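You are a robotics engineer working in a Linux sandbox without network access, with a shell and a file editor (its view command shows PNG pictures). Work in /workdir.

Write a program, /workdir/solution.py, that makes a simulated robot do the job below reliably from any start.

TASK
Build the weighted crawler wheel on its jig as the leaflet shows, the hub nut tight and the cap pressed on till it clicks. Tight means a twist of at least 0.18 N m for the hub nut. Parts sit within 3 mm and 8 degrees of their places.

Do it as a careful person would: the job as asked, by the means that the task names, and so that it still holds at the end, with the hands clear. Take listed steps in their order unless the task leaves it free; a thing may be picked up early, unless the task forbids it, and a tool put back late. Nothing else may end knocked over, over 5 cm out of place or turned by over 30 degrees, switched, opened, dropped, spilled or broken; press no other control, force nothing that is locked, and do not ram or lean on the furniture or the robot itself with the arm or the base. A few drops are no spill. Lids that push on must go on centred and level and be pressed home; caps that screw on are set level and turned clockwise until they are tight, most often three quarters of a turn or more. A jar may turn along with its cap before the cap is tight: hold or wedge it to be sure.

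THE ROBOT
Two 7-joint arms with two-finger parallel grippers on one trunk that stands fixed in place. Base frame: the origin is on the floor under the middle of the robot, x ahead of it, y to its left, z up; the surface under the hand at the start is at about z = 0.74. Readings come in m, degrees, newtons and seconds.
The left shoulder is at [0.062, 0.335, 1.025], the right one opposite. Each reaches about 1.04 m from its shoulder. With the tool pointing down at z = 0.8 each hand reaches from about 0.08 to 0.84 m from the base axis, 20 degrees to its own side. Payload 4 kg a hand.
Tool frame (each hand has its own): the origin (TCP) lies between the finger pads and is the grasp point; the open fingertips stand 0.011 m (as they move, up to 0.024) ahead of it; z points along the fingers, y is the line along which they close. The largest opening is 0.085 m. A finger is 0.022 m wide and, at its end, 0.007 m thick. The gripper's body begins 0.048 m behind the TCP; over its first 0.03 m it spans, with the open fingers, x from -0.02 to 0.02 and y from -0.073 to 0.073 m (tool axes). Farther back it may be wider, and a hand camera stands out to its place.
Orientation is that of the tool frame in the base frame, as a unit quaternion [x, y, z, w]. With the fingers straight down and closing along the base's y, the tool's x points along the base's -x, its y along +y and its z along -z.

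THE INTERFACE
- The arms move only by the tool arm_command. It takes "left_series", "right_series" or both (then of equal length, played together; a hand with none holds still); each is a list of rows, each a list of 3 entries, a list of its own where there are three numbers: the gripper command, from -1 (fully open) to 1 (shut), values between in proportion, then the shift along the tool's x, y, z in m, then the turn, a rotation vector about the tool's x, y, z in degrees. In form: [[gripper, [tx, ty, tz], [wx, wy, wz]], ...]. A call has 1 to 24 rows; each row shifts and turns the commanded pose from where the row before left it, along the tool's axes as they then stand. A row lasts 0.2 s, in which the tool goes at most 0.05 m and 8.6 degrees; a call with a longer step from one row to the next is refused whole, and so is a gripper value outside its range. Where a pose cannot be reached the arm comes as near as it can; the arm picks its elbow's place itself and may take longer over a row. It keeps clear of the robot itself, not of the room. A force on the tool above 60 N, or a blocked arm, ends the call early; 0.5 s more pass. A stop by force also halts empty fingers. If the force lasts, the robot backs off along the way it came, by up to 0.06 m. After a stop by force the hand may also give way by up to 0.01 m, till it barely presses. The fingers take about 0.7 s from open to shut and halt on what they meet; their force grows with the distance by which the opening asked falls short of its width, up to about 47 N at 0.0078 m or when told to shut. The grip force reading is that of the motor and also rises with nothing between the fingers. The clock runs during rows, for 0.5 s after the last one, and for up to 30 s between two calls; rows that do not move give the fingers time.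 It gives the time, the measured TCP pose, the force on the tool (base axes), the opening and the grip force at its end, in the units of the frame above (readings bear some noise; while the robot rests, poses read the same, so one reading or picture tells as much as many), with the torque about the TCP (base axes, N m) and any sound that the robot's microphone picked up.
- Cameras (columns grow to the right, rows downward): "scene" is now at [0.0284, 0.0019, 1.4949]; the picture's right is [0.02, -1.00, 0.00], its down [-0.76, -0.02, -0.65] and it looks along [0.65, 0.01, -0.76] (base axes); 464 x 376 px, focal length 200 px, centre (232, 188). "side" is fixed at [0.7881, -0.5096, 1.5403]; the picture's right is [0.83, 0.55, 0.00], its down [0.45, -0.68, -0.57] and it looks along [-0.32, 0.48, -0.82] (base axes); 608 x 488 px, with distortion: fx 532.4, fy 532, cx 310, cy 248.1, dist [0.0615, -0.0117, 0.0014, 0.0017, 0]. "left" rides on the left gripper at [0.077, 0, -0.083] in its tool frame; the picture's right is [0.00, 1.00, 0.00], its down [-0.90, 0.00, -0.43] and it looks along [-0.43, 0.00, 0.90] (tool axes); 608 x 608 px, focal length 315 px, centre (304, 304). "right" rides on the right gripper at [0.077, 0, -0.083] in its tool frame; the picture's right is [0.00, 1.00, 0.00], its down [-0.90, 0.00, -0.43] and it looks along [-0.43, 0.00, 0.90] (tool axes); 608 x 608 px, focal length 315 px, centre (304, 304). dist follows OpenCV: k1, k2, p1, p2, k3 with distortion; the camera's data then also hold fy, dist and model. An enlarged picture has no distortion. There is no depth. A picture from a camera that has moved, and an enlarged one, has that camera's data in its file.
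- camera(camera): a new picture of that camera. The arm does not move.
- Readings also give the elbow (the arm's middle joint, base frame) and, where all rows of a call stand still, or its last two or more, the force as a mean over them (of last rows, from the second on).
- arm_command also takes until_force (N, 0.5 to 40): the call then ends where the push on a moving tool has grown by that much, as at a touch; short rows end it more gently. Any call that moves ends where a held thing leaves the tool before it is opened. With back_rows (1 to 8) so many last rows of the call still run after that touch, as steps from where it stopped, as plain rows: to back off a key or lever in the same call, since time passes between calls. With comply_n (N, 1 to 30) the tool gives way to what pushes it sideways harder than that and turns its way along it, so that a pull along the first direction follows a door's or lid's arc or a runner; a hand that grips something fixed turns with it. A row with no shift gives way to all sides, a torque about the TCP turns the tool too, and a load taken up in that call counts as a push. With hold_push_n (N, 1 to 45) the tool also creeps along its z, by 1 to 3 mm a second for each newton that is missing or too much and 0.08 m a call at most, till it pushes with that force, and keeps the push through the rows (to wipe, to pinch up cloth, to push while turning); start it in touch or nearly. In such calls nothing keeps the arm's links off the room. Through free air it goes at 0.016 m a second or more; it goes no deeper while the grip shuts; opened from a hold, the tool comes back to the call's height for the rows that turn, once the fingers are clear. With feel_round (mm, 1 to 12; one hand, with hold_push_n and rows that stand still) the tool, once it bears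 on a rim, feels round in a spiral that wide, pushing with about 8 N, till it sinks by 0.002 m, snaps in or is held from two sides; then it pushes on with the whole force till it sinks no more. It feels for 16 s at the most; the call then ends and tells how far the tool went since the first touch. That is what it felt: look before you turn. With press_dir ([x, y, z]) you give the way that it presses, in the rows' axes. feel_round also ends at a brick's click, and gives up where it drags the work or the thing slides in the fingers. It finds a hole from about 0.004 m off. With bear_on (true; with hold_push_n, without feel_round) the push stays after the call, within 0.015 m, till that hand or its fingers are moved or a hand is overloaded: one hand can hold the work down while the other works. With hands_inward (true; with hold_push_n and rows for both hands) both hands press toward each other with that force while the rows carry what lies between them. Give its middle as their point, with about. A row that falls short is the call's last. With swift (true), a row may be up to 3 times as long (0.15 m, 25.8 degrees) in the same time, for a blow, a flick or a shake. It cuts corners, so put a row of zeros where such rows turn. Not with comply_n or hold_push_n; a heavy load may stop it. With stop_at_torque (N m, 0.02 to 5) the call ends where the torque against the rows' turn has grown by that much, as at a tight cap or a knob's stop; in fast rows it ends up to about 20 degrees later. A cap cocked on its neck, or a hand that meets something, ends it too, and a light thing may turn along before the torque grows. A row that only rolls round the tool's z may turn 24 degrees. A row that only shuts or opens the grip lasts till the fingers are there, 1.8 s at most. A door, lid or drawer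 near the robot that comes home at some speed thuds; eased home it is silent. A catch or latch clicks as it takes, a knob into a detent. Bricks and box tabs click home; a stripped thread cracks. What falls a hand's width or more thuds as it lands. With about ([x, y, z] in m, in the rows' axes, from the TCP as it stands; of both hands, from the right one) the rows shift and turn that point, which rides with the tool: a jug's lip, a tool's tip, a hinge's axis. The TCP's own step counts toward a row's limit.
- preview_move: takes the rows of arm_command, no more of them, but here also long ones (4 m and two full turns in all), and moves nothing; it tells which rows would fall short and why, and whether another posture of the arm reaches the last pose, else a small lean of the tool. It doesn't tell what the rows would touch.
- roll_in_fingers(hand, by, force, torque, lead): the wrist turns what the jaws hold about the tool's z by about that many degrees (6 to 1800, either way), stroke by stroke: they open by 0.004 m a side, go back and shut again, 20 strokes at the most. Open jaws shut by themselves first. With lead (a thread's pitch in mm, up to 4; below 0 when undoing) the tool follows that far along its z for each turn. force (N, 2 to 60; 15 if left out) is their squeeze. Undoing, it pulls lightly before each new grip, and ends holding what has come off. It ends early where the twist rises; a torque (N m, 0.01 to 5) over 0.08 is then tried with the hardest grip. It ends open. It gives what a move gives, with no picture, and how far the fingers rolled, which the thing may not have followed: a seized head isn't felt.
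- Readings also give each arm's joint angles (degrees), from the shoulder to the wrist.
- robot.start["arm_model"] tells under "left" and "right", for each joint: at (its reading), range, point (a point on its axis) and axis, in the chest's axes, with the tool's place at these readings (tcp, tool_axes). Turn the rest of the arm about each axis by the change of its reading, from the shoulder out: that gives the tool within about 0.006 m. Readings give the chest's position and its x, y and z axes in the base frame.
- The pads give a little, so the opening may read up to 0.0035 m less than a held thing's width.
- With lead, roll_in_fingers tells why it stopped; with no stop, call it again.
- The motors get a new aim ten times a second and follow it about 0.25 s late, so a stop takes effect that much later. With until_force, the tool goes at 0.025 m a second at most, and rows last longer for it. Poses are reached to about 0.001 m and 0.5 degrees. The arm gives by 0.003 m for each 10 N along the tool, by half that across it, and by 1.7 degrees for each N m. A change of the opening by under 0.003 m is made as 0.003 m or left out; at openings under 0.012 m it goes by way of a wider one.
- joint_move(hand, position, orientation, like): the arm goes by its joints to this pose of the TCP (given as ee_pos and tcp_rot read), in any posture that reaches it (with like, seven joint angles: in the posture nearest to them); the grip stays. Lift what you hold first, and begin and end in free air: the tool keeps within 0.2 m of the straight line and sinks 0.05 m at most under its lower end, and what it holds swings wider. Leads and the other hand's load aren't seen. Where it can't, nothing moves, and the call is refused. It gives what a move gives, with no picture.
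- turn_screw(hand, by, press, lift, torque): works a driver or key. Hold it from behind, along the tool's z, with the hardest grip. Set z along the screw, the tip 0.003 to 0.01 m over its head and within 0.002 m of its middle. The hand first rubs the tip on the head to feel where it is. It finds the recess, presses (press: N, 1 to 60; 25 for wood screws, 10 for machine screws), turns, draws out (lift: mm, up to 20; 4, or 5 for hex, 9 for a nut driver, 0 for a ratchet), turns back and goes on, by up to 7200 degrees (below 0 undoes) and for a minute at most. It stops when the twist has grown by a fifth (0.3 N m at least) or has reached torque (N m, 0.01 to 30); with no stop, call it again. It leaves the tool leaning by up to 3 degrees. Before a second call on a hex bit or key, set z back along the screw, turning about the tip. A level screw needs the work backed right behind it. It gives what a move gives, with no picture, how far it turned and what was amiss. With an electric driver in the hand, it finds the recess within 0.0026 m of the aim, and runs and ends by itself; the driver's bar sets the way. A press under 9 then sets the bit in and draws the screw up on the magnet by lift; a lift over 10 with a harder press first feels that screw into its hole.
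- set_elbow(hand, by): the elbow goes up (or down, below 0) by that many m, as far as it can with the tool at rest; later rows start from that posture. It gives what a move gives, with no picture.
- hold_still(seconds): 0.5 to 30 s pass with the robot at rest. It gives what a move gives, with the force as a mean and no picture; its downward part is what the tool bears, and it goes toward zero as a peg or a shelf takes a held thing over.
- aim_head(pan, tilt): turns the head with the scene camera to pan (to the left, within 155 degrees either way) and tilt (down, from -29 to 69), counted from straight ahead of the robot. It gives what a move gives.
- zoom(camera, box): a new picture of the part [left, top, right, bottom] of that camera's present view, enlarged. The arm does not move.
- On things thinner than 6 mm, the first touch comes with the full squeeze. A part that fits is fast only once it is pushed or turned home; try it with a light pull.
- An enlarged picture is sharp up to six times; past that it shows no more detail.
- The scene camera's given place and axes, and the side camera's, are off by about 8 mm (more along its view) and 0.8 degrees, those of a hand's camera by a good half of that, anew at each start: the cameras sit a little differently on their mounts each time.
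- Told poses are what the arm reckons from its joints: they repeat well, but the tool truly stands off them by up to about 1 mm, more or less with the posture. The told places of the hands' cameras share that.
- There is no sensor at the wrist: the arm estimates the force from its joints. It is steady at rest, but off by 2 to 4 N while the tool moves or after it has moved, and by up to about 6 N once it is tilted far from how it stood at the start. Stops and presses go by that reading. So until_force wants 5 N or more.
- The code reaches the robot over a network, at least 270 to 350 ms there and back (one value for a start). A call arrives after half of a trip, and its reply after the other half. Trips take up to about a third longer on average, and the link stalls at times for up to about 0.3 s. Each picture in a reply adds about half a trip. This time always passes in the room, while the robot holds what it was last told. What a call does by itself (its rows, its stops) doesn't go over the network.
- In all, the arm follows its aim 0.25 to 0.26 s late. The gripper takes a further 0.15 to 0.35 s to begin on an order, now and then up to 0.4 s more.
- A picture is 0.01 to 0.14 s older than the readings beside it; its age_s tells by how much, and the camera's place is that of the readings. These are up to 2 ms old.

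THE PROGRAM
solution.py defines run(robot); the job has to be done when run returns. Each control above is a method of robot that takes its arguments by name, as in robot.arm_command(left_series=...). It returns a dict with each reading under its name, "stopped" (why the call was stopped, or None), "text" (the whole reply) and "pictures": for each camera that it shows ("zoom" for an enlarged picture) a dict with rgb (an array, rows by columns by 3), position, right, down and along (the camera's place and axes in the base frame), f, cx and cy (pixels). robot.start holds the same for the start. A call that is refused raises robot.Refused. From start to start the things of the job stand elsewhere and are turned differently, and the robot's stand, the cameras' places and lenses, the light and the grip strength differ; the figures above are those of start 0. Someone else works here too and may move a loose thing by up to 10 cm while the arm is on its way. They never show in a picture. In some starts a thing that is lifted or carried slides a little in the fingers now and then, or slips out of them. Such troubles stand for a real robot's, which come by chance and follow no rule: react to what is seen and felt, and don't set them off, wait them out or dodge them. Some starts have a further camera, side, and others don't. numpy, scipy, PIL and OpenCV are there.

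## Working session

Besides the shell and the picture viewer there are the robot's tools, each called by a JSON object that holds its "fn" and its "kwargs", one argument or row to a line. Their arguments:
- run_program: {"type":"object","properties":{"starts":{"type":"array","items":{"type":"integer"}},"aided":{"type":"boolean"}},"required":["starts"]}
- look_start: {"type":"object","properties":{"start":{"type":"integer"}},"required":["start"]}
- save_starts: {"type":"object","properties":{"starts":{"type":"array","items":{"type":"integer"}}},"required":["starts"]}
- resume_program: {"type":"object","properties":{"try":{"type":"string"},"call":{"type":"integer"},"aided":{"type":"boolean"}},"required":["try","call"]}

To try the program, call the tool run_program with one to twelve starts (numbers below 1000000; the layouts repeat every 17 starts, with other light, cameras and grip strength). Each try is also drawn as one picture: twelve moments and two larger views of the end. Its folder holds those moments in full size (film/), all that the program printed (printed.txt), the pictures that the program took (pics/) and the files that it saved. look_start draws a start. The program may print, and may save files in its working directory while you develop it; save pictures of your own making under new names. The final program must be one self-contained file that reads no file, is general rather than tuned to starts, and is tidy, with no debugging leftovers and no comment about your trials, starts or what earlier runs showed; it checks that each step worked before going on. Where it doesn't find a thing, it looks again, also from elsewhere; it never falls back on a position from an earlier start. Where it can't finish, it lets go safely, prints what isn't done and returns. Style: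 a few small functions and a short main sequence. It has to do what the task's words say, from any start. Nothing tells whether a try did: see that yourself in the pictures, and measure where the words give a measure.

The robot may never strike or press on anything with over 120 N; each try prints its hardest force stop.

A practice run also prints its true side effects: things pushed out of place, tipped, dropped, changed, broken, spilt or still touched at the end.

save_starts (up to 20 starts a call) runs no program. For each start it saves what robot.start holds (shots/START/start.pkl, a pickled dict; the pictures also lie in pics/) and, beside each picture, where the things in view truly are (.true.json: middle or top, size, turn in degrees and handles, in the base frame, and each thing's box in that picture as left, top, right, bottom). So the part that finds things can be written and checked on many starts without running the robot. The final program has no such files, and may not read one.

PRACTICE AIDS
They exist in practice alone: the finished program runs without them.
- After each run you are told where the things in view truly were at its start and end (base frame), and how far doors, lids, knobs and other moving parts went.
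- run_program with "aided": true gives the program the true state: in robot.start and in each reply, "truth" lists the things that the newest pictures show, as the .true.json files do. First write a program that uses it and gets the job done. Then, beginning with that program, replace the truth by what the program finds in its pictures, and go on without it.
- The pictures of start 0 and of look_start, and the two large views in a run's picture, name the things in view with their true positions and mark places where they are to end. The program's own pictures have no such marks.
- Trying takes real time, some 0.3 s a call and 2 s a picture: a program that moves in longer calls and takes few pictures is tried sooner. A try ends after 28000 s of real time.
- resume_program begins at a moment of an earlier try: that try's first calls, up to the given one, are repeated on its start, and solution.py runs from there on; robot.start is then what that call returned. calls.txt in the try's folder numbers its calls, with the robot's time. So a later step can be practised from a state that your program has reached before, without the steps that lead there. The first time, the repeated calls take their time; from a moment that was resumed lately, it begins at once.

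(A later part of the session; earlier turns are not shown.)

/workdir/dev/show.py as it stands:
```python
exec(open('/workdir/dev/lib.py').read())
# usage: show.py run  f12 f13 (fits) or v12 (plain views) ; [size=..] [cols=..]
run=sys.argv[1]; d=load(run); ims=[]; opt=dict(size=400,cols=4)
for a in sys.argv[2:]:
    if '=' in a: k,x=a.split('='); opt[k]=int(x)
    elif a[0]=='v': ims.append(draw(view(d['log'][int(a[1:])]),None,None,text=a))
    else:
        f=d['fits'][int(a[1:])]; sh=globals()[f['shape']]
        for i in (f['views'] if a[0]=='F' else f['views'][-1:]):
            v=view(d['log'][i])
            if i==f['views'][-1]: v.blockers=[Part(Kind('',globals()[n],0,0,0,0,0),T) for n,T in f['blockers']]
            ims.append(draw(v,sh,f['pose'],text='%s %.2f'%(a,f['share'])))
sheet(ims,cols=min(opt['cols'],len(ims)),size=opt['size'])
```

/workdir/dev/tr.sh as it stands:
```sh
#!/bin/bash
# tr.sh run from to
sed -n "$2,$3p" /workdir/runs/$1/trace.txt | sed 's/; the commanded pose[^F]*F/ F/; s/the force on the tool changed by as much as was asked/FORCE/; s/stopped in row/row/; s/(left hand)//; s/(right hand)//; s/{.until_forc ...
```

{"fn": "run_program", "kwargs": {
  "starts": [50,51,52,53,54,55,56,57,58,59,60,61]
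}}

```text
start 50: the program ran to its end; ended at 1138 s after 496 calls; force stops 0; side effects: none; picture: runs/019_start50/film.png
truly, at the start (base frame, m): inner rim middle [0.526, 0.228, 0.779], turned -76.0 degrees; brass weight middle [0.523, -0.12, 0.757], turned 126.0 degrees; brass weight middle [0.749, 0.148, 0.751], turned 32.0 degrees; brass weight middle [0.698, 0.072, 0.757], turned 60.0 degrees; brass weight middle [0.527, 0.09, 0.757], turned 158.0 degrees; green lock ring middle [0.555, 0.315, 0.753], turned -90.0 degrees; crawler tyre middle [0.679, 0.299, 0.768], turned -87.0 degrees; outer rim middle [0.679, -0.069, 0.757], turned -148.0 degrees; hub washer middle [0.717, 0.015, 0.749], turned 41.0 degrees; hub nut middle [0.536, 0.132, 0.751], turned 139.0 degrees; hub cap middle [0.592, -0.05, 0.752], turned -52.0 degrees; caddy middle [0.532, 0.467, 0.757], turned -90.0 degrees; transponder middle [0.665, 0.41, 0.748], turned -102.0 degrees; wheel jig middle [0.615, 0.105, 0.755], turned -90.0 degrees; folded club t-shirt middle [0.551, -0.278, 0.771], turned -89.0 degrees; wheel kit board middle [0.615, 0.105, 0.745], turned -90.0 degrees
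truly, at the end (base frame, m): inner rim middle [0.616, 0.104, 0.789], turned -92.0 degrees; brass weight middle [0.597, 0.105, 0.771], turned -168.0 degrees; brass weight middle [0.615, 0.085, 0.771], turned 88.0 degrees; brass weight middle [0.616, 0.123, 0.771], turned 43.0 degrees; brass weight middle [0.635, 0.104, 0.771], turned -136.0 degrees; green lock ring middle [0.615, 0.104, 0.777], turned -168.0 degrees; crawler tyre middle [0.615, 0.104, 0.781], turned 54.0 degrees; outer rim middle [0.616, 0.105, 0.795], turned 167.0 degrees; hub washer middle [0.616, 0.104, 0.802], turned -81.0 degrees; hub nut middle [0.616, 0.104, 0.811], turned -89.0 degrees; hub cap middle [0.616, 0.104, 0.824], turned -93.0 degrees; folded club t-shirt middle [0.551, -0.278, 0.771], turned -89.0 degrees; folded club t-shirt middle [0.549, -0.286, 0.75], turned -91.0 degrees; caddy middle [0.532, 0.467, 0.757], turned -90.0 degrees
The wheel is built.

start 51: the program ran to its end; ended at 1189 s after 478 calls; force stops 0; side effects: none; picture: runs/019_start51/film.png
truly, at the start (base frame, m): inner rim middle [0.485, -0.041, 0.778], turned 40.0 degrees; brass weight middle [0.57, -0.19, 0.757], turned 12.0 degrees; brass weight middle [0.743, 0.02, 0.746], turned 90.0 degrees; brass weight middle [0.656, -0.291, 0.757], turned 112.0 degrees; brass weight middle [0.699, -0.253, 0.757], turned -102.0 degrees; green lock ring middle [0.521, 0.146, 0.753], turned -52.0 degrees; crawler tyre middle [0.665, 0.11, 0.768], turned -90.0 degrees; outer rim middle [0.51, -0.151, 0.757], turned -180.0 degrees; hub washer middle [0.507, -0.284, 0.749], turned -23.0 degrees; hub nut middle [0.657, -0.171, 0.751], turned 147.0 degrees; hub cap middle [0.581, -0.122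, 0.752], turned -97.0 degrees; wheel jig middle [0.615, -0.045, 0.755], turned -90.0 degrees; wheel kit board middle [0.615, -0.045, 0.745], turned -90.0 degrees; caddy middle [0.532, 0.317, 0.757], turned -90.0 degrees; transponder middle [0.665, 0.26, 0.748], turned -102.0 degrees; folded club t-shirt middle [0.551, -0.428, 0.771], turned -89.0 degrees
truly, at the end (base frame, m): inner rim middle [0.616, -0.046, 0.789], turned -4.0 degrees; brass weight middle [0.617, -0.027, 0.771], turned -9.0 degrees; brass weight middle [0.635, -0.047, 0.771], turned -154.0 degrees; brass weight middle [0.596, -0.044, 0.771], turned -169.0 degrees; brass weight middle [0.614, -0.065, 0.771], turned -106.0 degrees; green lock ring middle [0.615, -0.046, 0.777], turned -161.0 degrees; crawler tyre middle [0.616, -0.045, 0.781], turned -5.0 degrees; outer rim middle [0.616, -0.046, 0.795], turned 119.0 degrees; hub washer middle [0.616, -0.046, 0.802], turned 143.0 degrees; hub nut middle [0.616, -0.046, 0.811], turned -9.0 degrees; hub cap middle [0.616, -0.046, 0.824], turned -126.0 degrees; caddy middle [0.532, 0.317, 0.757], turned -90.0 degrees; folded club t-shirt middle [0.551, -0.428, 0.771], turned -89.0 degrees; folded club t-shirt middle [0.549, -0.436, 0.75], turned -91.0 degrees
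The wheel is built.

start 52: the program ran to its end; ended at 1131 s after 466 calls; force stops 0; side effects: none; picture: runs/019_start52/film.png
truly, at the start (base frame, m): inner rim middle [0.454, 0.156, 0.779], turned 77.0 degrees; brass weight middle [0.441, 0.023, 0.751], turned -23.0 degrees; brass weight middle [0.605, -0.141, 0.757], turned 68.0 degrees; brass weight middle [0.696, 0.137, 0.751], turned -118.0 degrees; brass weight middle [0.667, -0.125, 0.757], turned 66.0 degrees; green lock ring middle [0.477, 0.334, 0.753], turned -114.0 degrees; crawler tyre middle [0.615, 0.26, 0.768], turned -90.0 degrees; outer rim middle [0.461, -0.095, 0.757], turned 99.0 degrees; hub washer middle [0.683, -0.009, 0.747], turned 118.0 degrees; hub nut middle [0.643, 0.097, 0.751], turned -24.0 degrees; hub cap middle [0.648, -0.093, 0.752], turned -161.0 degrees; folded club t-shirt middle [0.501, -0.278, 0.771], turned -89.0 degrees; folded club t-shirt middle [0.499, -0.286, 0.75], turned -91.0 degrees; wheel jig middle [0.565, 0.105, 0.755], turned -90.0 degrees; orange club t-shirt middle [0.782, -0.271, 0.779], its own corners (two of the hem, then the upper outer ends) [[0.777, -0.352, 0.746], [0.759, -0.276, 0.745], [0.88, -0.255, 0.745], [0.709, -0.332, 0.747]], the middle of its top edge [0.835, -0.18, 0.745], 17% lying open; wheel kit board middle [0.565, 0.105, 0.745], turned -90.0 degrees
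truly, at the end (base frame, m): inner rim middle [0.566, 0.105, 0.789], turned -93.0 degrees; brass weight middle [0.566, 0.124, 0.771], turned -115.0 degrees; brass weight middle [0.584, 0.104, 0.771], turned 139.0 degrees; brass weight middle [0.546, 0.106, 0.771], turned 179.0 degrees; brass weight middle [0.564, 0.086, 0.771], turned 64.0 degrees; green lock ring middle [0.564, 0.105, 0.777], turned -12.0 degrees; crawler tyre middle [0.565, 0.105, 0.781], turned 116.0 degrees; outer rim middle [0.565, 0.105, 0.795], turned 55.0 degrees; hub washer middle [0.565, 0.105, 0.802], turned 128.0 degrees; hub nut middle [0.566, 0.105, 0.811], turned 102.0 degrees; hub cap middle [0.566, 0.105, 0.824], turned -144.0 degrees; folded club t-shirt middle [0.501, -0.278, 0.771], turned -89.0 degrees; folded club t-shirt middle [0.499, -0.286, 0.75], turned -91.0 degrees; caddy middle [0.482, 0.467, 0.757], turned -90.0 degrees; wheel jig middle [0.565, 0.105, 0.755], turned -91.0 degrees; wheel kit board middle [0.565, 0.105, 0.745], turned -90.0 degrees
The wheel is built.

start 53: the program ran to its end; ended at 1246 s after 507 calls; force stops 0; side effects: none; picture: runs/019_start53/film.png
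truly, at the start (base frame, m): inner rim middle [0.567, 0.141, 0.779], turned -92.0 degrees; brass weight middle [0.798, 0.17, 0.751], turned 46.0 degrees; brass weight middle [0.593, -0.142, 0.757], turned 155.0 degrees; brass weight middle [0.561, 0.027, 0.757], turned 4.0 degrees; brass weight middle [0.532, 0.08, 0.751], turned 73.0 degrees; green lock ring middle [0.606, 0.246, 0.753], turned 146.0 degrees; crawler tyre middle [0.715, 0.26, 0.768], turned -90.0 degrees; outer rim middle [0.72, -0.015, 0.757], turned -90.0 degrees; hub washer middle [0.6, -0.035, 0.749], turned -132.0 degrees; hub nut middle [0.763, 0.116, 0.751], turned 14.0 degrees; hub cap middle [0.732, -0.12, 0.752], turned -154.0 degrees; wheel jig middle [0.665, 0.105, 0.755], turned -90.0 degrees; wheel kit board middle [0.665, 0.105, 0.745], turned -90.0 degrees; caddy middle [0.582, 0.467, 0.757], turned -90.0 degrees; folded club t-shirt middle [0.601, -0.278, 0.771], turned -89.0 degrees; transponder middle [0.715, 0.41, 0.748], turned -102.0 degrees
truly, at the end (base frame, m): inner rim middle [0.666, 0.104, 0.789], turned 179.0 degrees; brass weight middle [0.666, 0.086, 0.771], turned -45.0 degrees; brass weight middle [0.666, 0.124, 0.771], turned 154.0 degrees; brass weight middle [0.647, 0.105, 0.771], turned 122.0 degrees; brass weight middle [0.685, 0.104, 0.771], turned 73.0 degrees; green lock ring middle [0.666, 0.105, 0.777], turned 23.0 degrees; crawler tyre middle [0.666, 0.104, 0.781], turned 179.0 degrees; outer rim middle [0.666, 0.104, 0.795], turned 167.0 degrees; hub washer middle [0.666, 0.104, 0.802], turned -147.0 degrees; hub nut middle [0.666, 0.104, 0.811], turned 169.0 degrees; hub cap middle [0.666, 0.104, 0.824], turned -19.0 degrees; folded club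 t-shirt middle [0.601, -0.278, 0.771], turned -89.0 degrees; folded club t-shirt middle [0.599, -0.286, 0.75], turned -91.0 degrees; caddy middle [0.582, 0.467, 0.757], turned -90.0 degrees
Trying again: what looked like the brass weight is not.
The wheel is built.

start 54: the program ran to its end; ended at 1066 s after 436 calls; force stops 0; side effects: none; picture: runs/019_start54/film.png
truly, at the start (base frame, m): inner rim middle [0.563, 0.22, 0.779], turned -90.0 degrees; brass weight middle [0.612, -0.107, 0.757], turned -7.0 degrees; brass weight middle [0.49, 0.076, 0.751], turned -56.0 degrees; brass weight middle [0.693, 0.111, 0.757], turned 120.0 degrees; brass weight middle [0.57, -0.121, 0.757], turned 149.0 degrees; green lock ring middle [0.491, 0.332, 0.751], turned 12.0 degrees; crawler tyre middle [0.665, 0.26, 0.768], turned -90.0 degrees; outer rim middle [0.636, -0.014, 0.757], turned 116.0 degrees; hub washer middle [0.731, -0.074, 0.748], turned 76.0 degrees; hub nut middle [0.521, -0.034, 0.751], turned -159.0 degrees; hub cap middle [0.718, 0.053, 0.752], turned -23.0 degrees; caddy middle [0.532, 0.467, 0.757], turned -90.0 degrees; folded club t-shirt middle [0.551, -0.278, 0.771], turned -89.0 degrees; transponder middle [0.665, 0.41, 0.748], turned -102.0 degrees; folded club t-shirt middle [0.549, -0.286, 0.75], turned -91.0 degrees; wheel jig middle [0.615, 0.105, 0.755], turned -90.0 degrees
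truly, at the end (base frame, m): inner rim middle [0.615, 0.105, 0.789], turned 176.0 degrees; brass weight middle [0.614, 0.086, 0.771], turned -42.0 degrees; brass weight middle [0.596, 0.106, 0.771], turned -62.0 degrees; brass weight middle [0.617, 0.124, 0.771], turned 39.0 degrees; brass weight middle [0.635, 0.103, 0.771], turned -140.0 degrees; green lock ring middle [0.615, 0.104, 0.777], turned -99.0 degrees; crawler tyre middle [0.615, 0.105, 0.781], turned -1.0 degrees; outer rim middle [0.615, 0.105, 0.795], turned 36.0 degrees; hub washer middle [0.615, 0.105, 0.802], turned 99.0 degrees; hub nut middle [0.615, 0.105, 0.811], turned 90.0 degrees; hub cap middle [0.615, 0.105, 0.824], turned -147.0 degrees; folded club t-shirt middle [0.551, -0.278, 0.771], turned -89.0 degrees; folded club t-shirt middle [0.549, -0.286, 0.75], turned -91.0 degrees; caddy middle [0.532, 0.467, 0.757], turned -90.0 degrees
The wheel is built.

start 55: the program ran to its end; ended at 1148 s after 465 calls; force stops 0; side effects: none; picture: runs/019_start55/film.png
truly, at the start (base frame, m): inner rim middle [0.517, -0.013, 0.779], turned 80.0 degrees; brass weight middle [0.485, -0.131, 0.751], turned -164.0 degrees; brass weight middle [0.603, -0.114, 0.757], turned 143.0 degrees; brass weight middle [0.712, -0.118, 0.757], turned -69.0 degrees; brass weight middle [0.695, 0.045, 0.757], turned -163.0 degrees; green lock ring middle [0.531, 0.332, 0.753], turned -73.0 degrees; crawler tyre middle [0.665, 0.26, 0.768], turned -90.0 degrees; outer rim middle [0.711, -0.017, 0.757], turned 89.0 degrees; hub washer middle [0.496, 0.058, 0.747], turned -31.0 degrees; hub nut middle [0.734, 0.091, 0.749], turned 136.0 degrees; hub cap middle [0.532, 0.111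, 0.752], turned 95.0 degrees; folded club t-shirt middle [0.551, -0.278, 0.771], turned -89.0 degrees; caddy middle [0.532, 0.467, 0.757], turned -90.0 degrees; folded club t-shirt middle [0.549, -0.286, 0.75], turned -91.0 degrees; transponder middle [0.665, 0.41, 0.748], turned -102.0 degrees; wheel jig middle [0.615, 0.105, 0.755], turned -90.0 degrees
truly, at the end (base frame, m): inner rim middle [0.615, 0.105, 0.789], turned -2.0 degrees; brass weight middle [0.615, 0.086, 0.771], turned 13.0 degrees; brass weight middle [0.616, 0.124, 0.771], turned 51.0 degrees; brass weight middle [0.596, 0.105, 0.771], turned 40.0 degrees; brass weight middle [0.634, 0.104, 0.771], turned -75.0 degrees; green lock ring middle [0.615, 0.104, 0.777], turned -135.0 degrees; crawler tyre middle [0.616, 0.104, 0.781], turned 143.0 degrees; outer rim middle [0.615, 0.104, 0.795], turned -19.0 degrees; hub washer middle [0.615, 0.104, 0.802], turned 163.0 degrees; hub nut middle [0.615, 0.105, 0.811], turned 67.0 degrees; hub cap middle [0.615, 0.105, 0.824], turned -41.0 degrees; folded club t-shirt middle [0.551, -0.278, 0.771], turned -89.0 degrees; folded club t-shirt middle [0.549, -0.286, 0.75], turned -91.0 degrees; caddy middle [0.532, 0.467, 0.757], turned -90.0 degrees
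Trying again: stopped in row 4 (left hand): the held thing left the tool; the commanded pose is now the measured one.
The wheel is built.

start 56: the program ran to its end; ended at 1024 s after 434 calls; force stops 0; side effects: none; picture: runs/019_start56/film.png
truly, at the start (base frame, m): inner rim middle [0.482, 0.233, 0.777], turned -126.0 degrees; brass weight middle [0.739, 0.07, 0.751], turned -135.0 degrees; brass weight middle [0.616, 0.226, 0.757], turned 140.0 degrees; brass weight middle [0.632, -0.046, 0.757], turned -134.0 degrees; brass weight middle [0.685, -0.034, 0.757], turned -12.0 degrees; green lock ring middle [0.507, 0.121, 0.753], turned -179.0 degrees; crawler tyre middle [0.685, 0.337, 0.768], turned -33.0 degrees; outer rim middle [0.655, 0.043, 0.757], turned -173.0 degrees; hub washer middle [0.5, -0.078, 0.748], turned -118.0 degrees; hub nut middle [0.692, 0.128, 0.751], turned -6.0 degrees; hub cap middle [0.54, 0.04, 0.752], turned -20.0 degrees; caddy middle [0.532, 0.517, 0.757], turned -90.0 degrees; transponder middle [0.665, 0.46, 0.748], turned -102.0 degrees; wheel jig middle [0.615, 0.155, 0.755], turned -90.0 degrees; wheel kit board middle [0.615, 0.155, 0.745], turned -90.0 degrees; stopwatch middle [0.671, 0.537, 0.748], turned -82.0 degrees
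truly, at the end (base frame, m): inner rim middle [0.616, 0.155, 0.789], turned 89.0 degrees; brass weight middle [0.597, 0.156, 0.771], turned -107.0 degrees; brass weight middle [0.616, 0.173, 0.771], turned 136.0 degrees; brass weight middle [0.635, 0.154, 0.771], turned 42.0 degrees; brass weight middle [0.616, 0.135, 0.771], turned -15.0 degrees; green lock ring middle [0.616, 0.155, 0.777], turned 179.0 degrees; crawler tyre middle [0.616, 0.155, 0.781], turned -109.0 degrees; outer rim middle [0.616, 0.155, 0.795], turned 113.0 degrees; hub washer middle [0.616, 0.154, 0.802], turned 101.0 degrees; hub nut middle [0.616, 0.155, 0.811], turned 138.0 degrees; hub cap middle [0.616, 0.155, 0.824], turned -114.0 degrees; folded club t-shirt middle [0.551, -0.228, 0.771], turned -89.0 degrees; folded club t-shirt middle [0.549, -0.236, 0.75], turned -91.0 degrees; caddy middle [0.532, 0.517, 0.757], turned -90.0 degrees; wheel jig middle [0.615, 0.155, 0.755], turned -91.0 degrees; bit case lid middle [0.479, -0.61, 0.764], turned to 180.0 degrees (shut 0.0, open 180.0)
truly, parts that move: bit case lid turns from 0 (shut) to 180 (open) degrees: 180 at the start, 180 to 180 on the way, 180 at the end
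The wheel is built.

start 57: the program ran to its end; ended at 1384 s after 514 calls; force stops 0; side effects: none; picture: runs/019_start57/film.png
truly, at the start (base frame, m): inner rim middle [0.522, 0.168, 0.779], turned 110.0 degrees; brass weight middle [0.643, -0.044, 0.757], turned -109.0 degrees; brass weight middle [0.749, 0.131, 0.751], turned 81.0 degrees; brass weight middle [0.607, -0.139, 0.757], turned -33.0 degrees; brass weight middle [0.661, -0.1, 0.757], turned 83.0 degrees; green lock ring middle [0.483, 0.283, 0.751], turned -151.0 degrees; crawler tyre middle [0.655, 0.229, 0.768], turned -146.0 degrees; outer rim middle [0.723, 0.053, 0.757], turned -88.0 degrees; hub washer middle [0.68, -0.025, 0.749], turned 128.0 degrees; hub nut middle [0.493, 0.079, 0.747], turned 115.0 degrees; hub cap middle [0.742, -0.076, 0.747], turned -93.0 degrees; caddy middle [0.532, 0.417, 0.757], turned -90.0 degrees; transponder middle [0.665, 0.36, 0.748], turned -102.0 degrees; wheel jig middle [0.615, 0.055, 0.755], turned -90.0 degrees; wheel kit board middle [0.615, 0.055, 0.745], turned -90.0 degrees; stopwatch middle [0.671, 0.437, 0.748], turned -82.0 degrees
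truly, at the end (base frame, m): inner rim middle [0.616, 0.055, 0.789], turned 89.0 degrees; brass weight middle [0.616, 0.074, 0.771], turned 174.0 degrees; brass weight middle [0.615, 0.037, 0.771], turned 140.0 degrees; brass weight middle [0.597, 0.056, 0.771], turned 71.0 degrees; brass weight middle [0.634, 0.055, 0.771], turned 142.0 degrees; green lock ring middle [0.615, 0.054, 0.777], turned 101.0 degrees; crawler tyre middle [0.616, 0.055, 0.781], turned -14.0 degrees; outer rim middle [0.616, 0.055, 0.795], turned 147.0 degrees; hub washer middle [0.616, 0.055, 0.802], turned 95.0 degrees; hub nut middle [0.616, 0.055, 0.811], turned -130.0 degrees; hub cap middle [0.616, 0.055, 0.824], turned -76.0 degrees; folded club t-shirt middle [0.551, -0.328, 0.771], turned -89.0 degrees; folded club t-shirt middle [0.549, -0.336, 0.75], turned -91.0 degrees; caddy middle [0.532, 0.417, 0.757], turned -90.0 degrees
The wheel is built.

start 58: the program ran to its end; ended at 1066 s after 436 calls; force stops 0; side effects: none; picture: runs/019_start58/film.png
truly, at the start (base frame, m): inner rim middle [0.73, -0.153, 0.779], turned -106.0 degrees; brass weight middle [0.535, 0.052, 0.751], turned 62.0 degrees; brass weight middle [0.6, -0.177, 0.757], turned -65.0 degrees; brass weight middle [0.735, 0.051, 0.757], turned 123.0 degrees; brass weight middle [0.576, 0.071, 0.757], turned 37.0 degrees; green lock ring middle [0.605, 0.265, 0.753], turned -90.0 degrees; crawler tyre middle [0.715, 0.21, 0.768], turned -90.0 degrees; outer rim middle [0.544, -0.096, 0.756], turned -99.0 degrees; hub washer middle [0.708, 0.128, 0.749], turned 102.0 degrees; hub nut middle [0.653, -0.169, 0.751], turned 30.0 degrees; hub cap middle [0.532, 0.001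, 0.746], turned -47.0 degrees; folded club t-shirt middle [0.601, -0.328, 0.771], turned -89.0 degrees; folded club t-shirt middle [0.599, -0.336, 0.75], turned -91.0 degrees; caddy middle [0.582, 0.417, 0.757], turned -90.0 degrees; transponder middle [0.715, 0.36, 0.748], turned -102.0 degrees; wheel jig middle [0.665, 0.055, 0.755], turned -90.0 degrees
truly, at the end (base frame, m): inner rim middle [0.666, 0.054, 0.789], turned -90.0 degrees; brass weight middle [0.665, 0.035, 0.771], turned -28.0 degrees; brass weight middle [0.647, 0.054, 0.771], turned -136.0 degrees; brass weight middle [0.665, 0.073, 0.771], turned 33.0 degrees; brass weight middle [0.684, 0.054, 0.771], turned -173.0 degrees; green lock ring middle [0.666, 0.053, 0.777], turned -136.0 degrees; crawler tyre middle [0.665, 0.054, 0.781], turned -109.0 degrees; outer rim middle [0.666, 0.054, 0.795], turned 130.0 degrees; hub washer middle [0.666, 0.054, 0.802], turned 68.0 degrees; hub nut middle [0.666, 0.054, 0.811], turned -63.0 degrees; hub cap middle [0.666, 0.054, 0.824], turned 175.0 degrees; folded club t-shirt middle [0.601, -0.328, 0.771], turned -89.0 degrees; folded club t-shirt middle [0.599, -0.336, 0.75], turned -91.0 degrees; caddy middle [0.582, 0.417, 0.757], turned -90.0 degrees
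The wheel is built.

start 59: the program ran to its end; ended at 1128 s after 466 calls; force stops 0; side effects: none; picture: runs/019_start59/film.png
truly, at the start (base frame, m): inner rim middle [0.577, 0.243, 0.779], turned 151.0 degrees; brass weight middle [0.737, -0.139, 0.757], turned 126.0 degrees; brass weight middle [0.674, -0.128, 0.757], turned 85.0 degrees; brass weight middle [0.581, -0.016, 0.757], turned -88.0 degrees; brass weight middle [0.668, -0.023, 0.757], turned -6.0 degrees; green lock ring middle [0.77, 0.037, 0.753], turned 3.0 degrees; crawler tyre middle [0.729, 0.252, 0.768], turned -25.0 degrees; outer rim middle [0.542, -0.082, 0.755], turned 177.0 degrees; hub washer middle [0.557, 0.054, 0.749], turned 45.0 degrees; hub nut middle [0.627, -0.071, 0.751], turned -163.0 degrees; hub cap middle [0.704, -0.121, 0.752], turned -5.0 degrees; folded club t-shirt middle [0.601, -0.328, 0.771], turned -89.0 degrees; folded club t-shirt middle [0.599, -0.336, 0.75], turned -91.0 degrees; wheel jig middle [0.665, 0.055, 0.755], turned -90.0 degrees; wheel kit board middle [0.665, 0.055, 0.745], turned -90.0 degrees; caddy middle [0.582, 0.417, 0.757], turned -90.0 degrees
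truly, at the end (base frame, m): inner rim middle [0.665, 0.055, 0.789], turned 88.0 degrees; brass weight middle [0.665, 0.036, 0.771], turned -85.0 degrees; brass weight middle [0.646, 0.055, 0.771], turned 69.0 degrees; brass weight middle [0.685, 0.054, 0.771], turned -14.0 degrees; brass weight middle [0.666, 0.073, 0.771], turned -21.0 degrees; green lock ring middle [0.665, 0.055, 0.777], turned -59.0 degrees; crawler tyre middle [0.665, 0.055, 0.781], turned -42.0 degrees; outer rim middle [0.665, 0.055, 0.795], turned 98.0 degrees; hub washer middle [0.665, 0.055, 0.802], turned -34.0 degrees; hub nut middle [0.665, 0.055, 0.811], turned 107.0 degrees; hub cap middle [0.665, 0.055, 0.824], turned 149.0 degrees; folded club t-shirt middle [0.601, -0.328, 0.771], turned -89.0 degrees; folded club t-shirt middle [0.599, -0.336, 0.75], turned -91.0 degrees; caddy middle [0.582, 0.417, 0.757], turned -90.0 degrees
Trying again: the tyre does not sit in its seat.
The wheel is built.

start 60: the program ran to its end; ended at 1190 s after 501 calls; force stops 0; side effects: none; picture: runs/019_start60/film.png
truly, at the start (base frame, m): inner rim middle [0.427, -0.048, 0.777], turned -73.0 degrees; brass weight middle [0.488, 0.102, 0.757], turned 32.0 degrees; brass weight middle [0.672, -0.085, 0.757], turned -178.0 degrees; brass weight middle [0.654, -0.261, 0.757], turned -157.0 degrees; brass weight middle [0.526, 0.029, 0.757], turned -126.0 degrees; green lock ring middle [0.505, 0.165, 0.753], turned -90.0 degrees; crawler tyre middle [0.615, 0.11, 0.768], turned -90.0 degrees; outer rim middle [0.592, -0.217, 0.757], turned 94.0 degrees; hub washer middle [0.43, 0.157, 0.743], turned -179.0 degrees; hub nut middle [0.69, -0.005, 0.747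], turned -17.0 degrees; hub cap middle [0.688, -0.288, 0.746], turned 114.0 degrees; folded club t-shirt middle [0.501, -0.428, 0.771], turned -89.0 degrees; folded club t-shirt middle [0.499, -0.436, 0.75], turned -91.0 degrees; caddy middle [0.482, 0.317, 0.757], turned -90.0 degrees; transponder middle [0.615, 0.26, 0.748], turned -102.0 degrees; orange club t-shirt middle [0.782, -0.421, 0.779], its own corners (two of the hem, then the upper outer ends) [[0.777, -0.502, 0.746], [0.759, -0.426, 0.745], [0.88, -0.405, 0.745], [0.709, -0.482, 0.747]], the middle of its top edge [0.835, -0.33, 0.745], 17% lying open
truly, at the end (base frame, m): inner rim middle [0.566, -0.045, 0.789], turned 178.0 degrees; brass weight middle [0.585, -0.045, 0.771], turned -180.0 degrees; brass weight middle [0.566, -0.026, 0.771], turned 26.0 degrees; brass weight middle [0.547, -0.044, 0.771], turned 81.0 degrees; brass weight middle [0.565, -0.064, 0.771], turned -141.0 degrees; green lock ring middle [0.565, -0.045, 0.777], turned 177.0 degrees; crawler tyre middle [0.566, -0.044, 0.781], turned -1.0 degrees; outer rim middle [0.565, -0.045, 0.795], turned -15.0 degrees; hub washer middle [0.566, -0.045, 0.802], turned 0.0 degrees; hub nut middle [0.566, -0.045, 0.811], turned 121.0 degrees; hub cap middle [0.566, -0.045, 0.824], turned -62.0 degrees; caddy middle [0.482, 0.317, 0.757], turned -90.0 degrees; folded club t-shirt middle [0.501, -0.428, 0.771], turned -89.0 degrees; folded club t-shirt middle [0.499, -0.436, 0.75], turned -91.0 degrees; transponder middle [0.615, 0.26, 0.748], turned -102.0 degrees; stopwatch middle [0.621, 0.337, 0.748], turned -82.0 degrees
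Trying again: the fingers missed the brass weight.
The wheel is built.

start 61: the program ran to its end; ended at 1072 s after 451 calls; force stops 0; side effects: none; picture: runs/019_start61/film.png
truly, at the start (base frame, m): inner rim middle [0.561, 0.101, 0.779], turned 176.0 degrees; brass weight middle [0.795, -0.104, 0.751], turned 108.0 degrees; brass weight middle [0.71, 0.103, 0.757], turned -101.0 degrees; brass weight middle [0.746, -0.078, 0.757], turned -128.0 degrees; brass weight middle [0.764, -0.178, 0.757], turned -71.0 degrees; green lock ring middle [0.605, 0.215, 0.753], turned -90.0 degrees; crawler tyre middle [0.735, 0.206, 0.768], turned 93.0 degrees; outer rim middle [0.548, 0.005, 0.756], turned 176.0 degrees; hub washer middle [0.604, -0.083, 0.749], turned -157.0 degrees; hub nut middle [0.794, 0.095, 0.745], turned -78.0 degrees; hub cap middle [0.541, -0.088, 0.746], turned -23.0 degrees; caddy middle [0.582, 0.367, 0.757], turned -90.0 degrees; transponder middle [0.715, 0.31, 0.748], turned -102.0 degrees; stopwatch middle [0.721, 0.387, 0.748], turned -82.0 degrees; wheel jig middle [0.665, 0.005, 0.755], turned -90.0 degrees; wheel kit board middle [0.665, 0.005, 0.745], turned -90.0 degrees
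truly, at the end (base frame, m): inner rim middle [0.665, 0.005, 0.789], turned 86.0 degrees; brass weight middle [0.684, 0.004, 0.771], turned 87.0 degrees; brass weight middle [0.667, 0.024, 0.771], turned -139.0 degrees; brass weight middle [0.664, -0.014, 0.771], turned -83.0 degrees; brass weight middle [0.647, 0.006, 0.771], turned -68.0 degrees; green lock ring middle [0.667, 0.005, 0.777], turned -153.0 degrees; crawler tyre middle [0.666, 0.005, 0.781], turned 56.0 degrees; outer rim middle [0.665, 0.005, 0.795], turned 30.0 degrees; hub washer middle [0.666, 0.005, 0.802], turned -156.0 degrees; hub nut middle [0.665, 0.005, 0.811], turned 86.0 degrees; hub cap middle [0.665, 0.005, 0.824], turned -99.0 degrees; caddy middle [0.582, 0.367, 0.757], turned -90.0 degrees; folded club t-shirt middle [0.601, -0.378, 0.771], turned -89.0 degrees; folded club t-shirt middle [0.599, -0.386, 0.75], turned -91.0 degrees
Trying again: the brass weight is not where it was.
The wheel is built.
```

```bash
cd /workdir; for s in 59 53; do echo == $s; n=$(grep -n "TROUBLE" runs/019_start$s/trace.txt | head -1 | cut -d: -f1); dev/tr.sh 019_start$s $((n-16)) $((n+18)) 170; done; echo; for s in 50 51 52 53 54 55 56 57 58 59 60 61; do echo -n "$s jams $(grep -c JAM runs/019_start$s/trace.txt) slid $(grep -c SLID runs/019_start$s/trace.txt) rolls $(grep -c ROLL runs/019_start$s/trace.txt) torque $(grep -c 'rose to the torque' runs/019_start$s/trace.txt) "; grep -o "hold_push_n': [0-9]*} *\['heard: [a-z]*" runs/019_start$s/trace.txt | tr '\n' ' '; echo; done
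```

```text
== 59
 fit#39 check_load TYRE v[87] share 0.66 at [721.48 89.58 879.2 ] tilt 0.0 d [ 0.65 -0.15 0.49] r [ 0.11 -0.21 -0. ]
 LOAD [ 0.65 -0.15 0.49] [ 0.11 -0.21 -0. ] true-est None
 fit#40 locate STUD v[88] share 0.87 at [664.97 56.55 814.62] tilt 0.0 d [ 0.1 -0.08 0. ] r [ 0. 0. -0.]
 fit#41 check_load TYRE v[89] share 0.74 at [664.76 57.21 858.32] tilt 0.3 d [-0.06 -0.08 0.15] r [ 0.06 0. -0. ]
 LOAD [-0.06 -0.08 0.15] [ 0.06 0. -0. ] true-est None
 [l t=554] uf9 F [ 0.2 -0.4 -1.3] p [644.9 91.2 823.5] w 24.8
 [l t=556] uf9 row 4 : FORCE F [-0.3 -0.5 -1.8] p [645.3 91.2 822.4] w 24.8
 GAP 8.0 JAM
 fit#42 check_load TYRE v[90] share 0.73 at [665. 56.88 851.64] tilt 0.0 d [-0.08 -0.01 0.04] r [-0.02 0.01 -0. ]
 LOAD [-0.08 -0.01 0.04] [-0.02 0.01 -0. ] true-est None
 [l t=567] uf9 F [-0.6 0.4 -2. ] p [643.4 92.2 823.9] w 24.8
 [l t=569] uf9 F [-1.2 -0.7 -1.9] p [643.4 91.8 814.2] w 24.8
 GAP -0.3 
 [l t=570] grip 30.8 F [-1.5 -0.2 -0.6] p [643.4 91.8 814.4] w 30.7
 [l t=575] grip 85.0 F [ 0.4 0. -1.5] p [643.4 91.9 870.3] w 85.1
 fit#43 examine TYRE v[91, 92] share 0.19 at [664.65 56.84 780.83] tilt 0.4 d [-0.34 -0.21 0.21] r [ 0.29 0.29 -0. ]
!! TROUBLE the tyre does not sit in its seat
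 [l t=584] grip 85.0 F [-0.2 -0.3 -0.6] p [662.1 60.4 894.5] w 85.1
 [l t=586] grip 85.0 F [ 0.9 -0.1 -0.2] p [661.4 60.6 925.1] w 85.1
 fit#44 locate RING v[94] share 0.72 at [665.18 57.37 776.58] tilt 0.0 d [-0.01 -0.01 -0.02] r [-0. 0. 0.]
 fit#45 examine TYRE v[95, 96] share 0.64 at [664.61 56.96 780.57] tilt 0.8 d [-0.38 -0.08 -0.05] r [0.8 0.27 0. ]
 fit#46 inspect OUTER v[98, 99] share 0.91 at [542.21 -81.77 755.67] tilt 9.2 d [0.75 1.63 2.41] r [ 3.41 -5.65 0.56]
PICK outer rim right t=616 cost 1.6 lean 8/5/8 held [ 2.23 -0. 31.62] stretch 525/694 roll 127/46 goal [ 0. -0. 34.5]
 [r t=619] grip 83.0 F [-0.7 1. 0.7] p [551.2 -71.6 862.8] w 85.1
 fit#47 pick OUTER v[99, 100] share 0.90 at [542.42 -81.74 755.83] tilt 9.2 d [0.2 0.02 0.13] r [0.08 0.05 0.02]
 [r t=629] uf12 F [-1.3 1.8 0.3] p [540.6 -83.4 776.8] w 85.1
 [r t=631] grip 65.0 F [-1.5 1.6 2.6] p [540.7 -83.3 777.2] w 71.6
 fit#48 check_load OUTER v[101] share 0.94 at [676.28 99.96 867.04] tilt 0.1 d [ 0.35 -0.2 0.65] r [ 0.04 0.28 -0.01]
 LOAD [ 0.35 -0.2 0.65] [ 0.04 0.28 -0.01] true-est None
 fit#49 locate STUD v[102] share 0.80 at [665.57 55.1 814.86] tilt 0.0 d [ 0. -0. 0.] r [-0. 0. -0.]
 fit#50 check_load OUTER v[103] share 0.95 at [667.09 56.46 849.17] tilt 0.4 d [-0.01 0. 0.02] r [-0.01 -0. 0. ]
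 LOAD [-0.01 0. 0.02] [-0.01 -0. 0. ] true-est None
 [r t=650] uf9 F [-0.8 0. 0.1] p [664.3 51.7 820.8] w 71.6
 GAP -1.9 
 [r t=651] grip 77.6 F [-1. 0.1 0.8] p [664.5 51.8 821.1] w 77.9
== 53
 [l t=221] grip 24.0 F [-1.3 1.2 -0.1] p [539.2 70. 850.7] w 24.0
 fit#7 pick WEIGHT v[37, 38] share 0.83 at [529.48 79.51 750.74] tilt 0.4 d [-0.11 -0.17 -0.18] r [0.29 0.09 0.01]
 [l t=230] uf12 F [-0.5 1. 1.6] p [531. 79.3 775.3] w 24.0
 [l t=232] grip 3.0 F [-0.5 1. 1.5] p [531. 79.4 775.2] w 11.6
 fit#8 check_load WEIGHT v[39] share 0.67 at [682.46 104.72 816.03] tilt 1.7 d [-0.35 0.4 -0.4 ] r [ 0.7 1.28 -0.01]
 fit#9 check_load WEIGHT v[39] share 0.80 at [681.82 104.61 815.66] tilt 0.1 d [-0.11 -0.22 -0.03] r [ 0.1 -0.37 0. ]
 LOAD [-1.03 0.5 0.02] [ 0.12 -0.35 0. ] true-est None
 fit#10 locate INNER v[40] share 0.70 at [663. 104.16 789.02] tilt 0.0 d [-0.02 -0.08 -0. ] r [ 0. -0. -0.05]
 fit#11 check_load WEIGHT v[41] share 0.83 at [682.28 103.49 794.72] tilt 0.1 d [ 0.02 0.03 -0.02] r [-0.1 0.07 -0. ]
 LOAD [ 0.02 0.03 -0.02] [-0.1 0.07 -0. ] true-est None
 [l t=243] uf9 F [-0.9 0.8 3.4] p [683.9 104.7 795.1] w 11.6
 GAP -0.4 
 [l t=245] grip 17.6 F [-0.3 1. 0.8] p [683.5 104.9 793.5] w 17.6
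 [l t=248] grip 85.0 F [-0.5 0.9 0.8] p [683.4 105. 869.1] w 85.2
 fit#12 examine WEIGHT v[42, 43] share 0.76 at [682.52 104.16 771.05] tilt 0.5 d [-0.48 -0.19 0.53] r [-0.53 -0.01 0.01]
 fit#13 inspect WEIGHT v[45, 46] share 0.27 at [558.91 26.96 756.5 ] tilt 0.2 d [ 0.07 0.15 -0.02] r [ 0.17 -0.1 0.02]
!! TROUBLE what looked like the brass weight is not
 [l t=268] grip 85.0 F [-1.5 1.1 0.8] p [570.1 17.4 852.8] w 85.2
 [l t=270] grip 85.0 F [1.4 1.1 0.3] p [569.1 17.2 882.5] w 85.2
 fit#14 locate INNER v[48] share 0.72 at [663.13 104.53 789.01] tilt 0.0 d [-0.02 -0.05 -0.01] r [-0. -0. -0.03]
 fit#15 examine WEIGHT v[49, 50] share 0.09 at [663.2 122.1 780.58] tilt 1.9 d [-0.19 0.23 0.05] r [ 1.6 1.12 -0. ]
 fit#16 settle WEIGHT v[59, 60] share 0.13 at [614.37 144.35 757.56] tilt 85.2 d [-0.04 -0.11 -2.96] r [-9.33 -0.03 0.49]
 fit#17 settle WEIGHT v[69, 70] share 0.15 at [661.48 125.37 774.51] tilt 42.2 d [-0.07 -0.04 0.07] r [-0.04 0.49 0.25]
 fit#18 settle WEIGHT v[79, 80] share 0.23 at [687.95 109.73 774.92] tilt 36.9 d [ 0.01 -0.06 -0.62] r [-1.09 0.2 -0.26]
 fit#19 inspect WEIGHT v[82, 83] share 0.84 at [ 591.41 -141.6 757.21] tilt 0.2 d [-0.2 0.55 0.62] r [ 0.76 -0.26 -0.12]
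PICK brass weight left t=504 cost 2.1 lean 8/8/8 held [-1.81 -0. 37.4 ] stretch 685/630 roll 126/100 goal [-0. 19. 4.]
 [l t=508] grip 24.0 F [1.3 0.7 0.4] p [ 589.8 -146.9 859. ] w 24.0
 fit#20 pick WEIGHT v[83, 84] share 0.88 at [ 591.16 -141.66 756.86] tilt 0.2 d [-0.25 -0.05 -0.37] r [ 0.09 -0.02 -0. ]
 [l t=514] uf12 F [-0.4 -0.2 1.6] p [ 591.6 -138.2 782.3] w 24.0
 [l t=516] grip 3.0 F [-0.6 -0.2 1.7] p [ 591.7 -138.2 782.8] w 12.0
 fit#21 check_load WEIGHT v[85] share 0.74 at [662.86 123.37 814.83] tilt 1.0 d [-0.09 0.52 0.12] r [ 0.7 -0.11 0.1 ]
 LOAD [-0.09 0.52 0.12] [ 0.7 -0.11 0.1 ] true-est None
 fit#22 locate INNER v[86] share 0.68 at [662.45 104.13 789.01] tilt 0.0 d [-0.05 0.11 -0.01] r [-0. -0. -0.34]
 fit#23 check_load WEIGHT v[87] share 0.70 at [662.18 123.38 794.85] tilt 0.3 d [-0.05 0. 0.07] r [-0.03 -0.03 -0. ]
 LOAD [-0.05 0. 0.07] [-0.03 -0.03 -0. ] true-est None

50 jams 0 slid 0 rolls 7 torque 2 hold_push_n': 25}  ['heard: snap 
51 jams 1 slid 3 rolls 7 torque 2 hold_push_n': 25}  ['heard: snap 
52 jams 2 slid 0 rolls 7 torque 2 hold_push_n': 25}  ['heard: snap 
53 jams 0 slid 1 rolls 7 torque 2 hold_push_n': 25}  ['heard: snap 
54 jams 0 slid 0 rolls 7 torque 2 hold_push_n': 25}  ['heard: snap 
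55 jams 0 slid 1 rolls 7 torque 2 hold_push_n': 25}  ['heard: snap 
56 jams 0 slid 0 rolls 7 torque 2 hold_push_n': 25}  ['heard: snap 
57 jams 1 slid 0 rolls 7 torque 2 hold_push_n': 25}  ['heard: snap 
58 jams 1 slid 1 rolls 7 torque 2 hold_push_n': 25}  ['heard: snap 
59 jams 1 slid 0 rolls 7 torque 2 hold_push_n': 15}  ['heard: snap 
60 jams 1 slid 1 rolls 7 torque 2 hold_push_n': 25}  ['heard: snap 
61 jams 1 slid 1 rolls 7 torque 2 hold_push_n': 25}  ['heard: snap 
```

View /workdir/runs/019_start59/film.png

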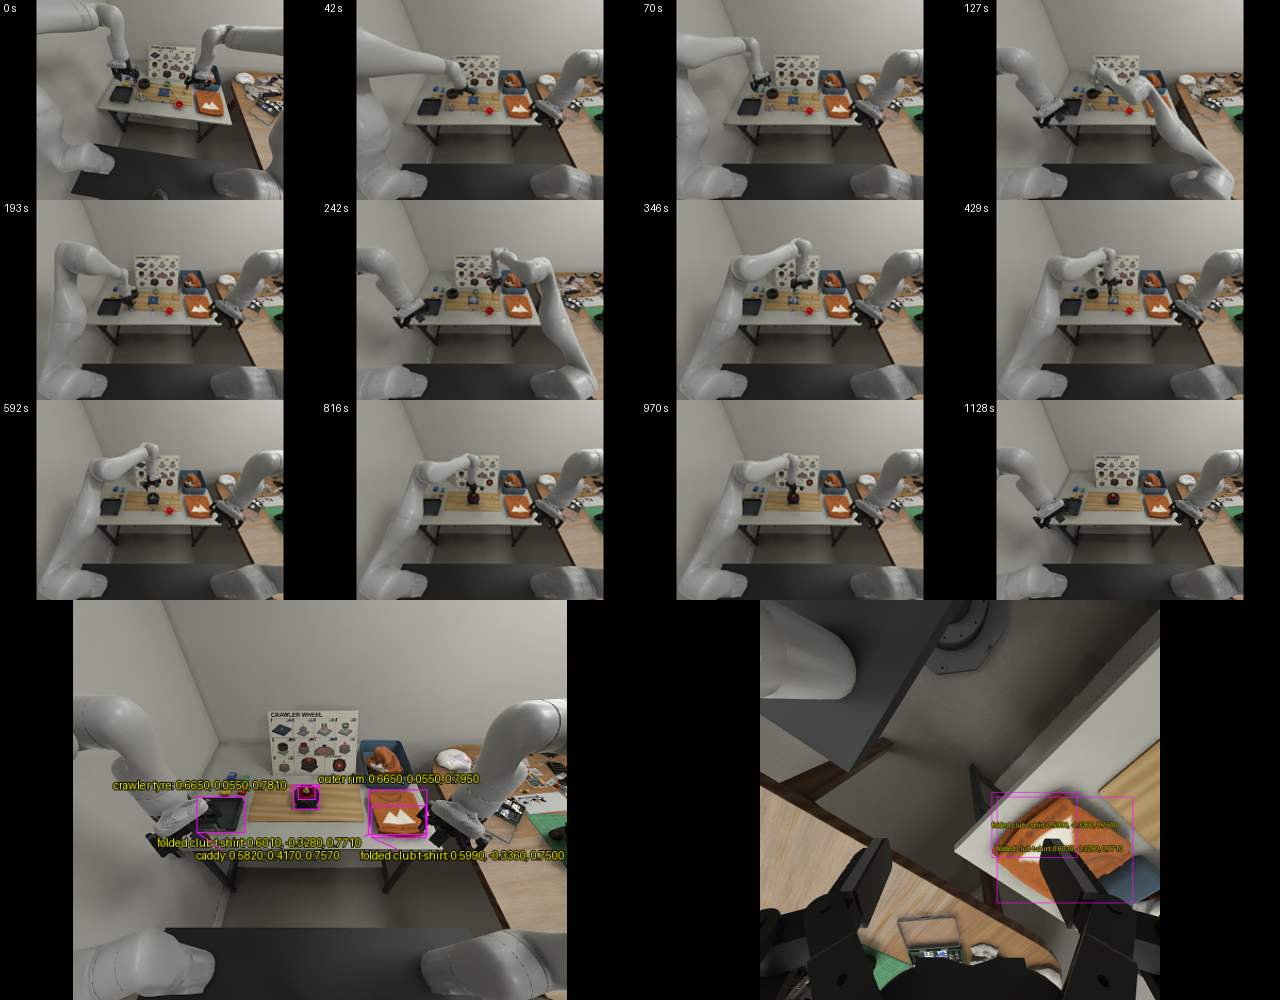

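```bash
cd /workdir; python3 dev/show.py 019_start59 F43 F45 size=400 cols=4; cp /tmp/m.png /tmp/m1.png; python3 dev/show.py 019_start53 v44 F13 size=500 cols=3
```

```text
(no output)
```

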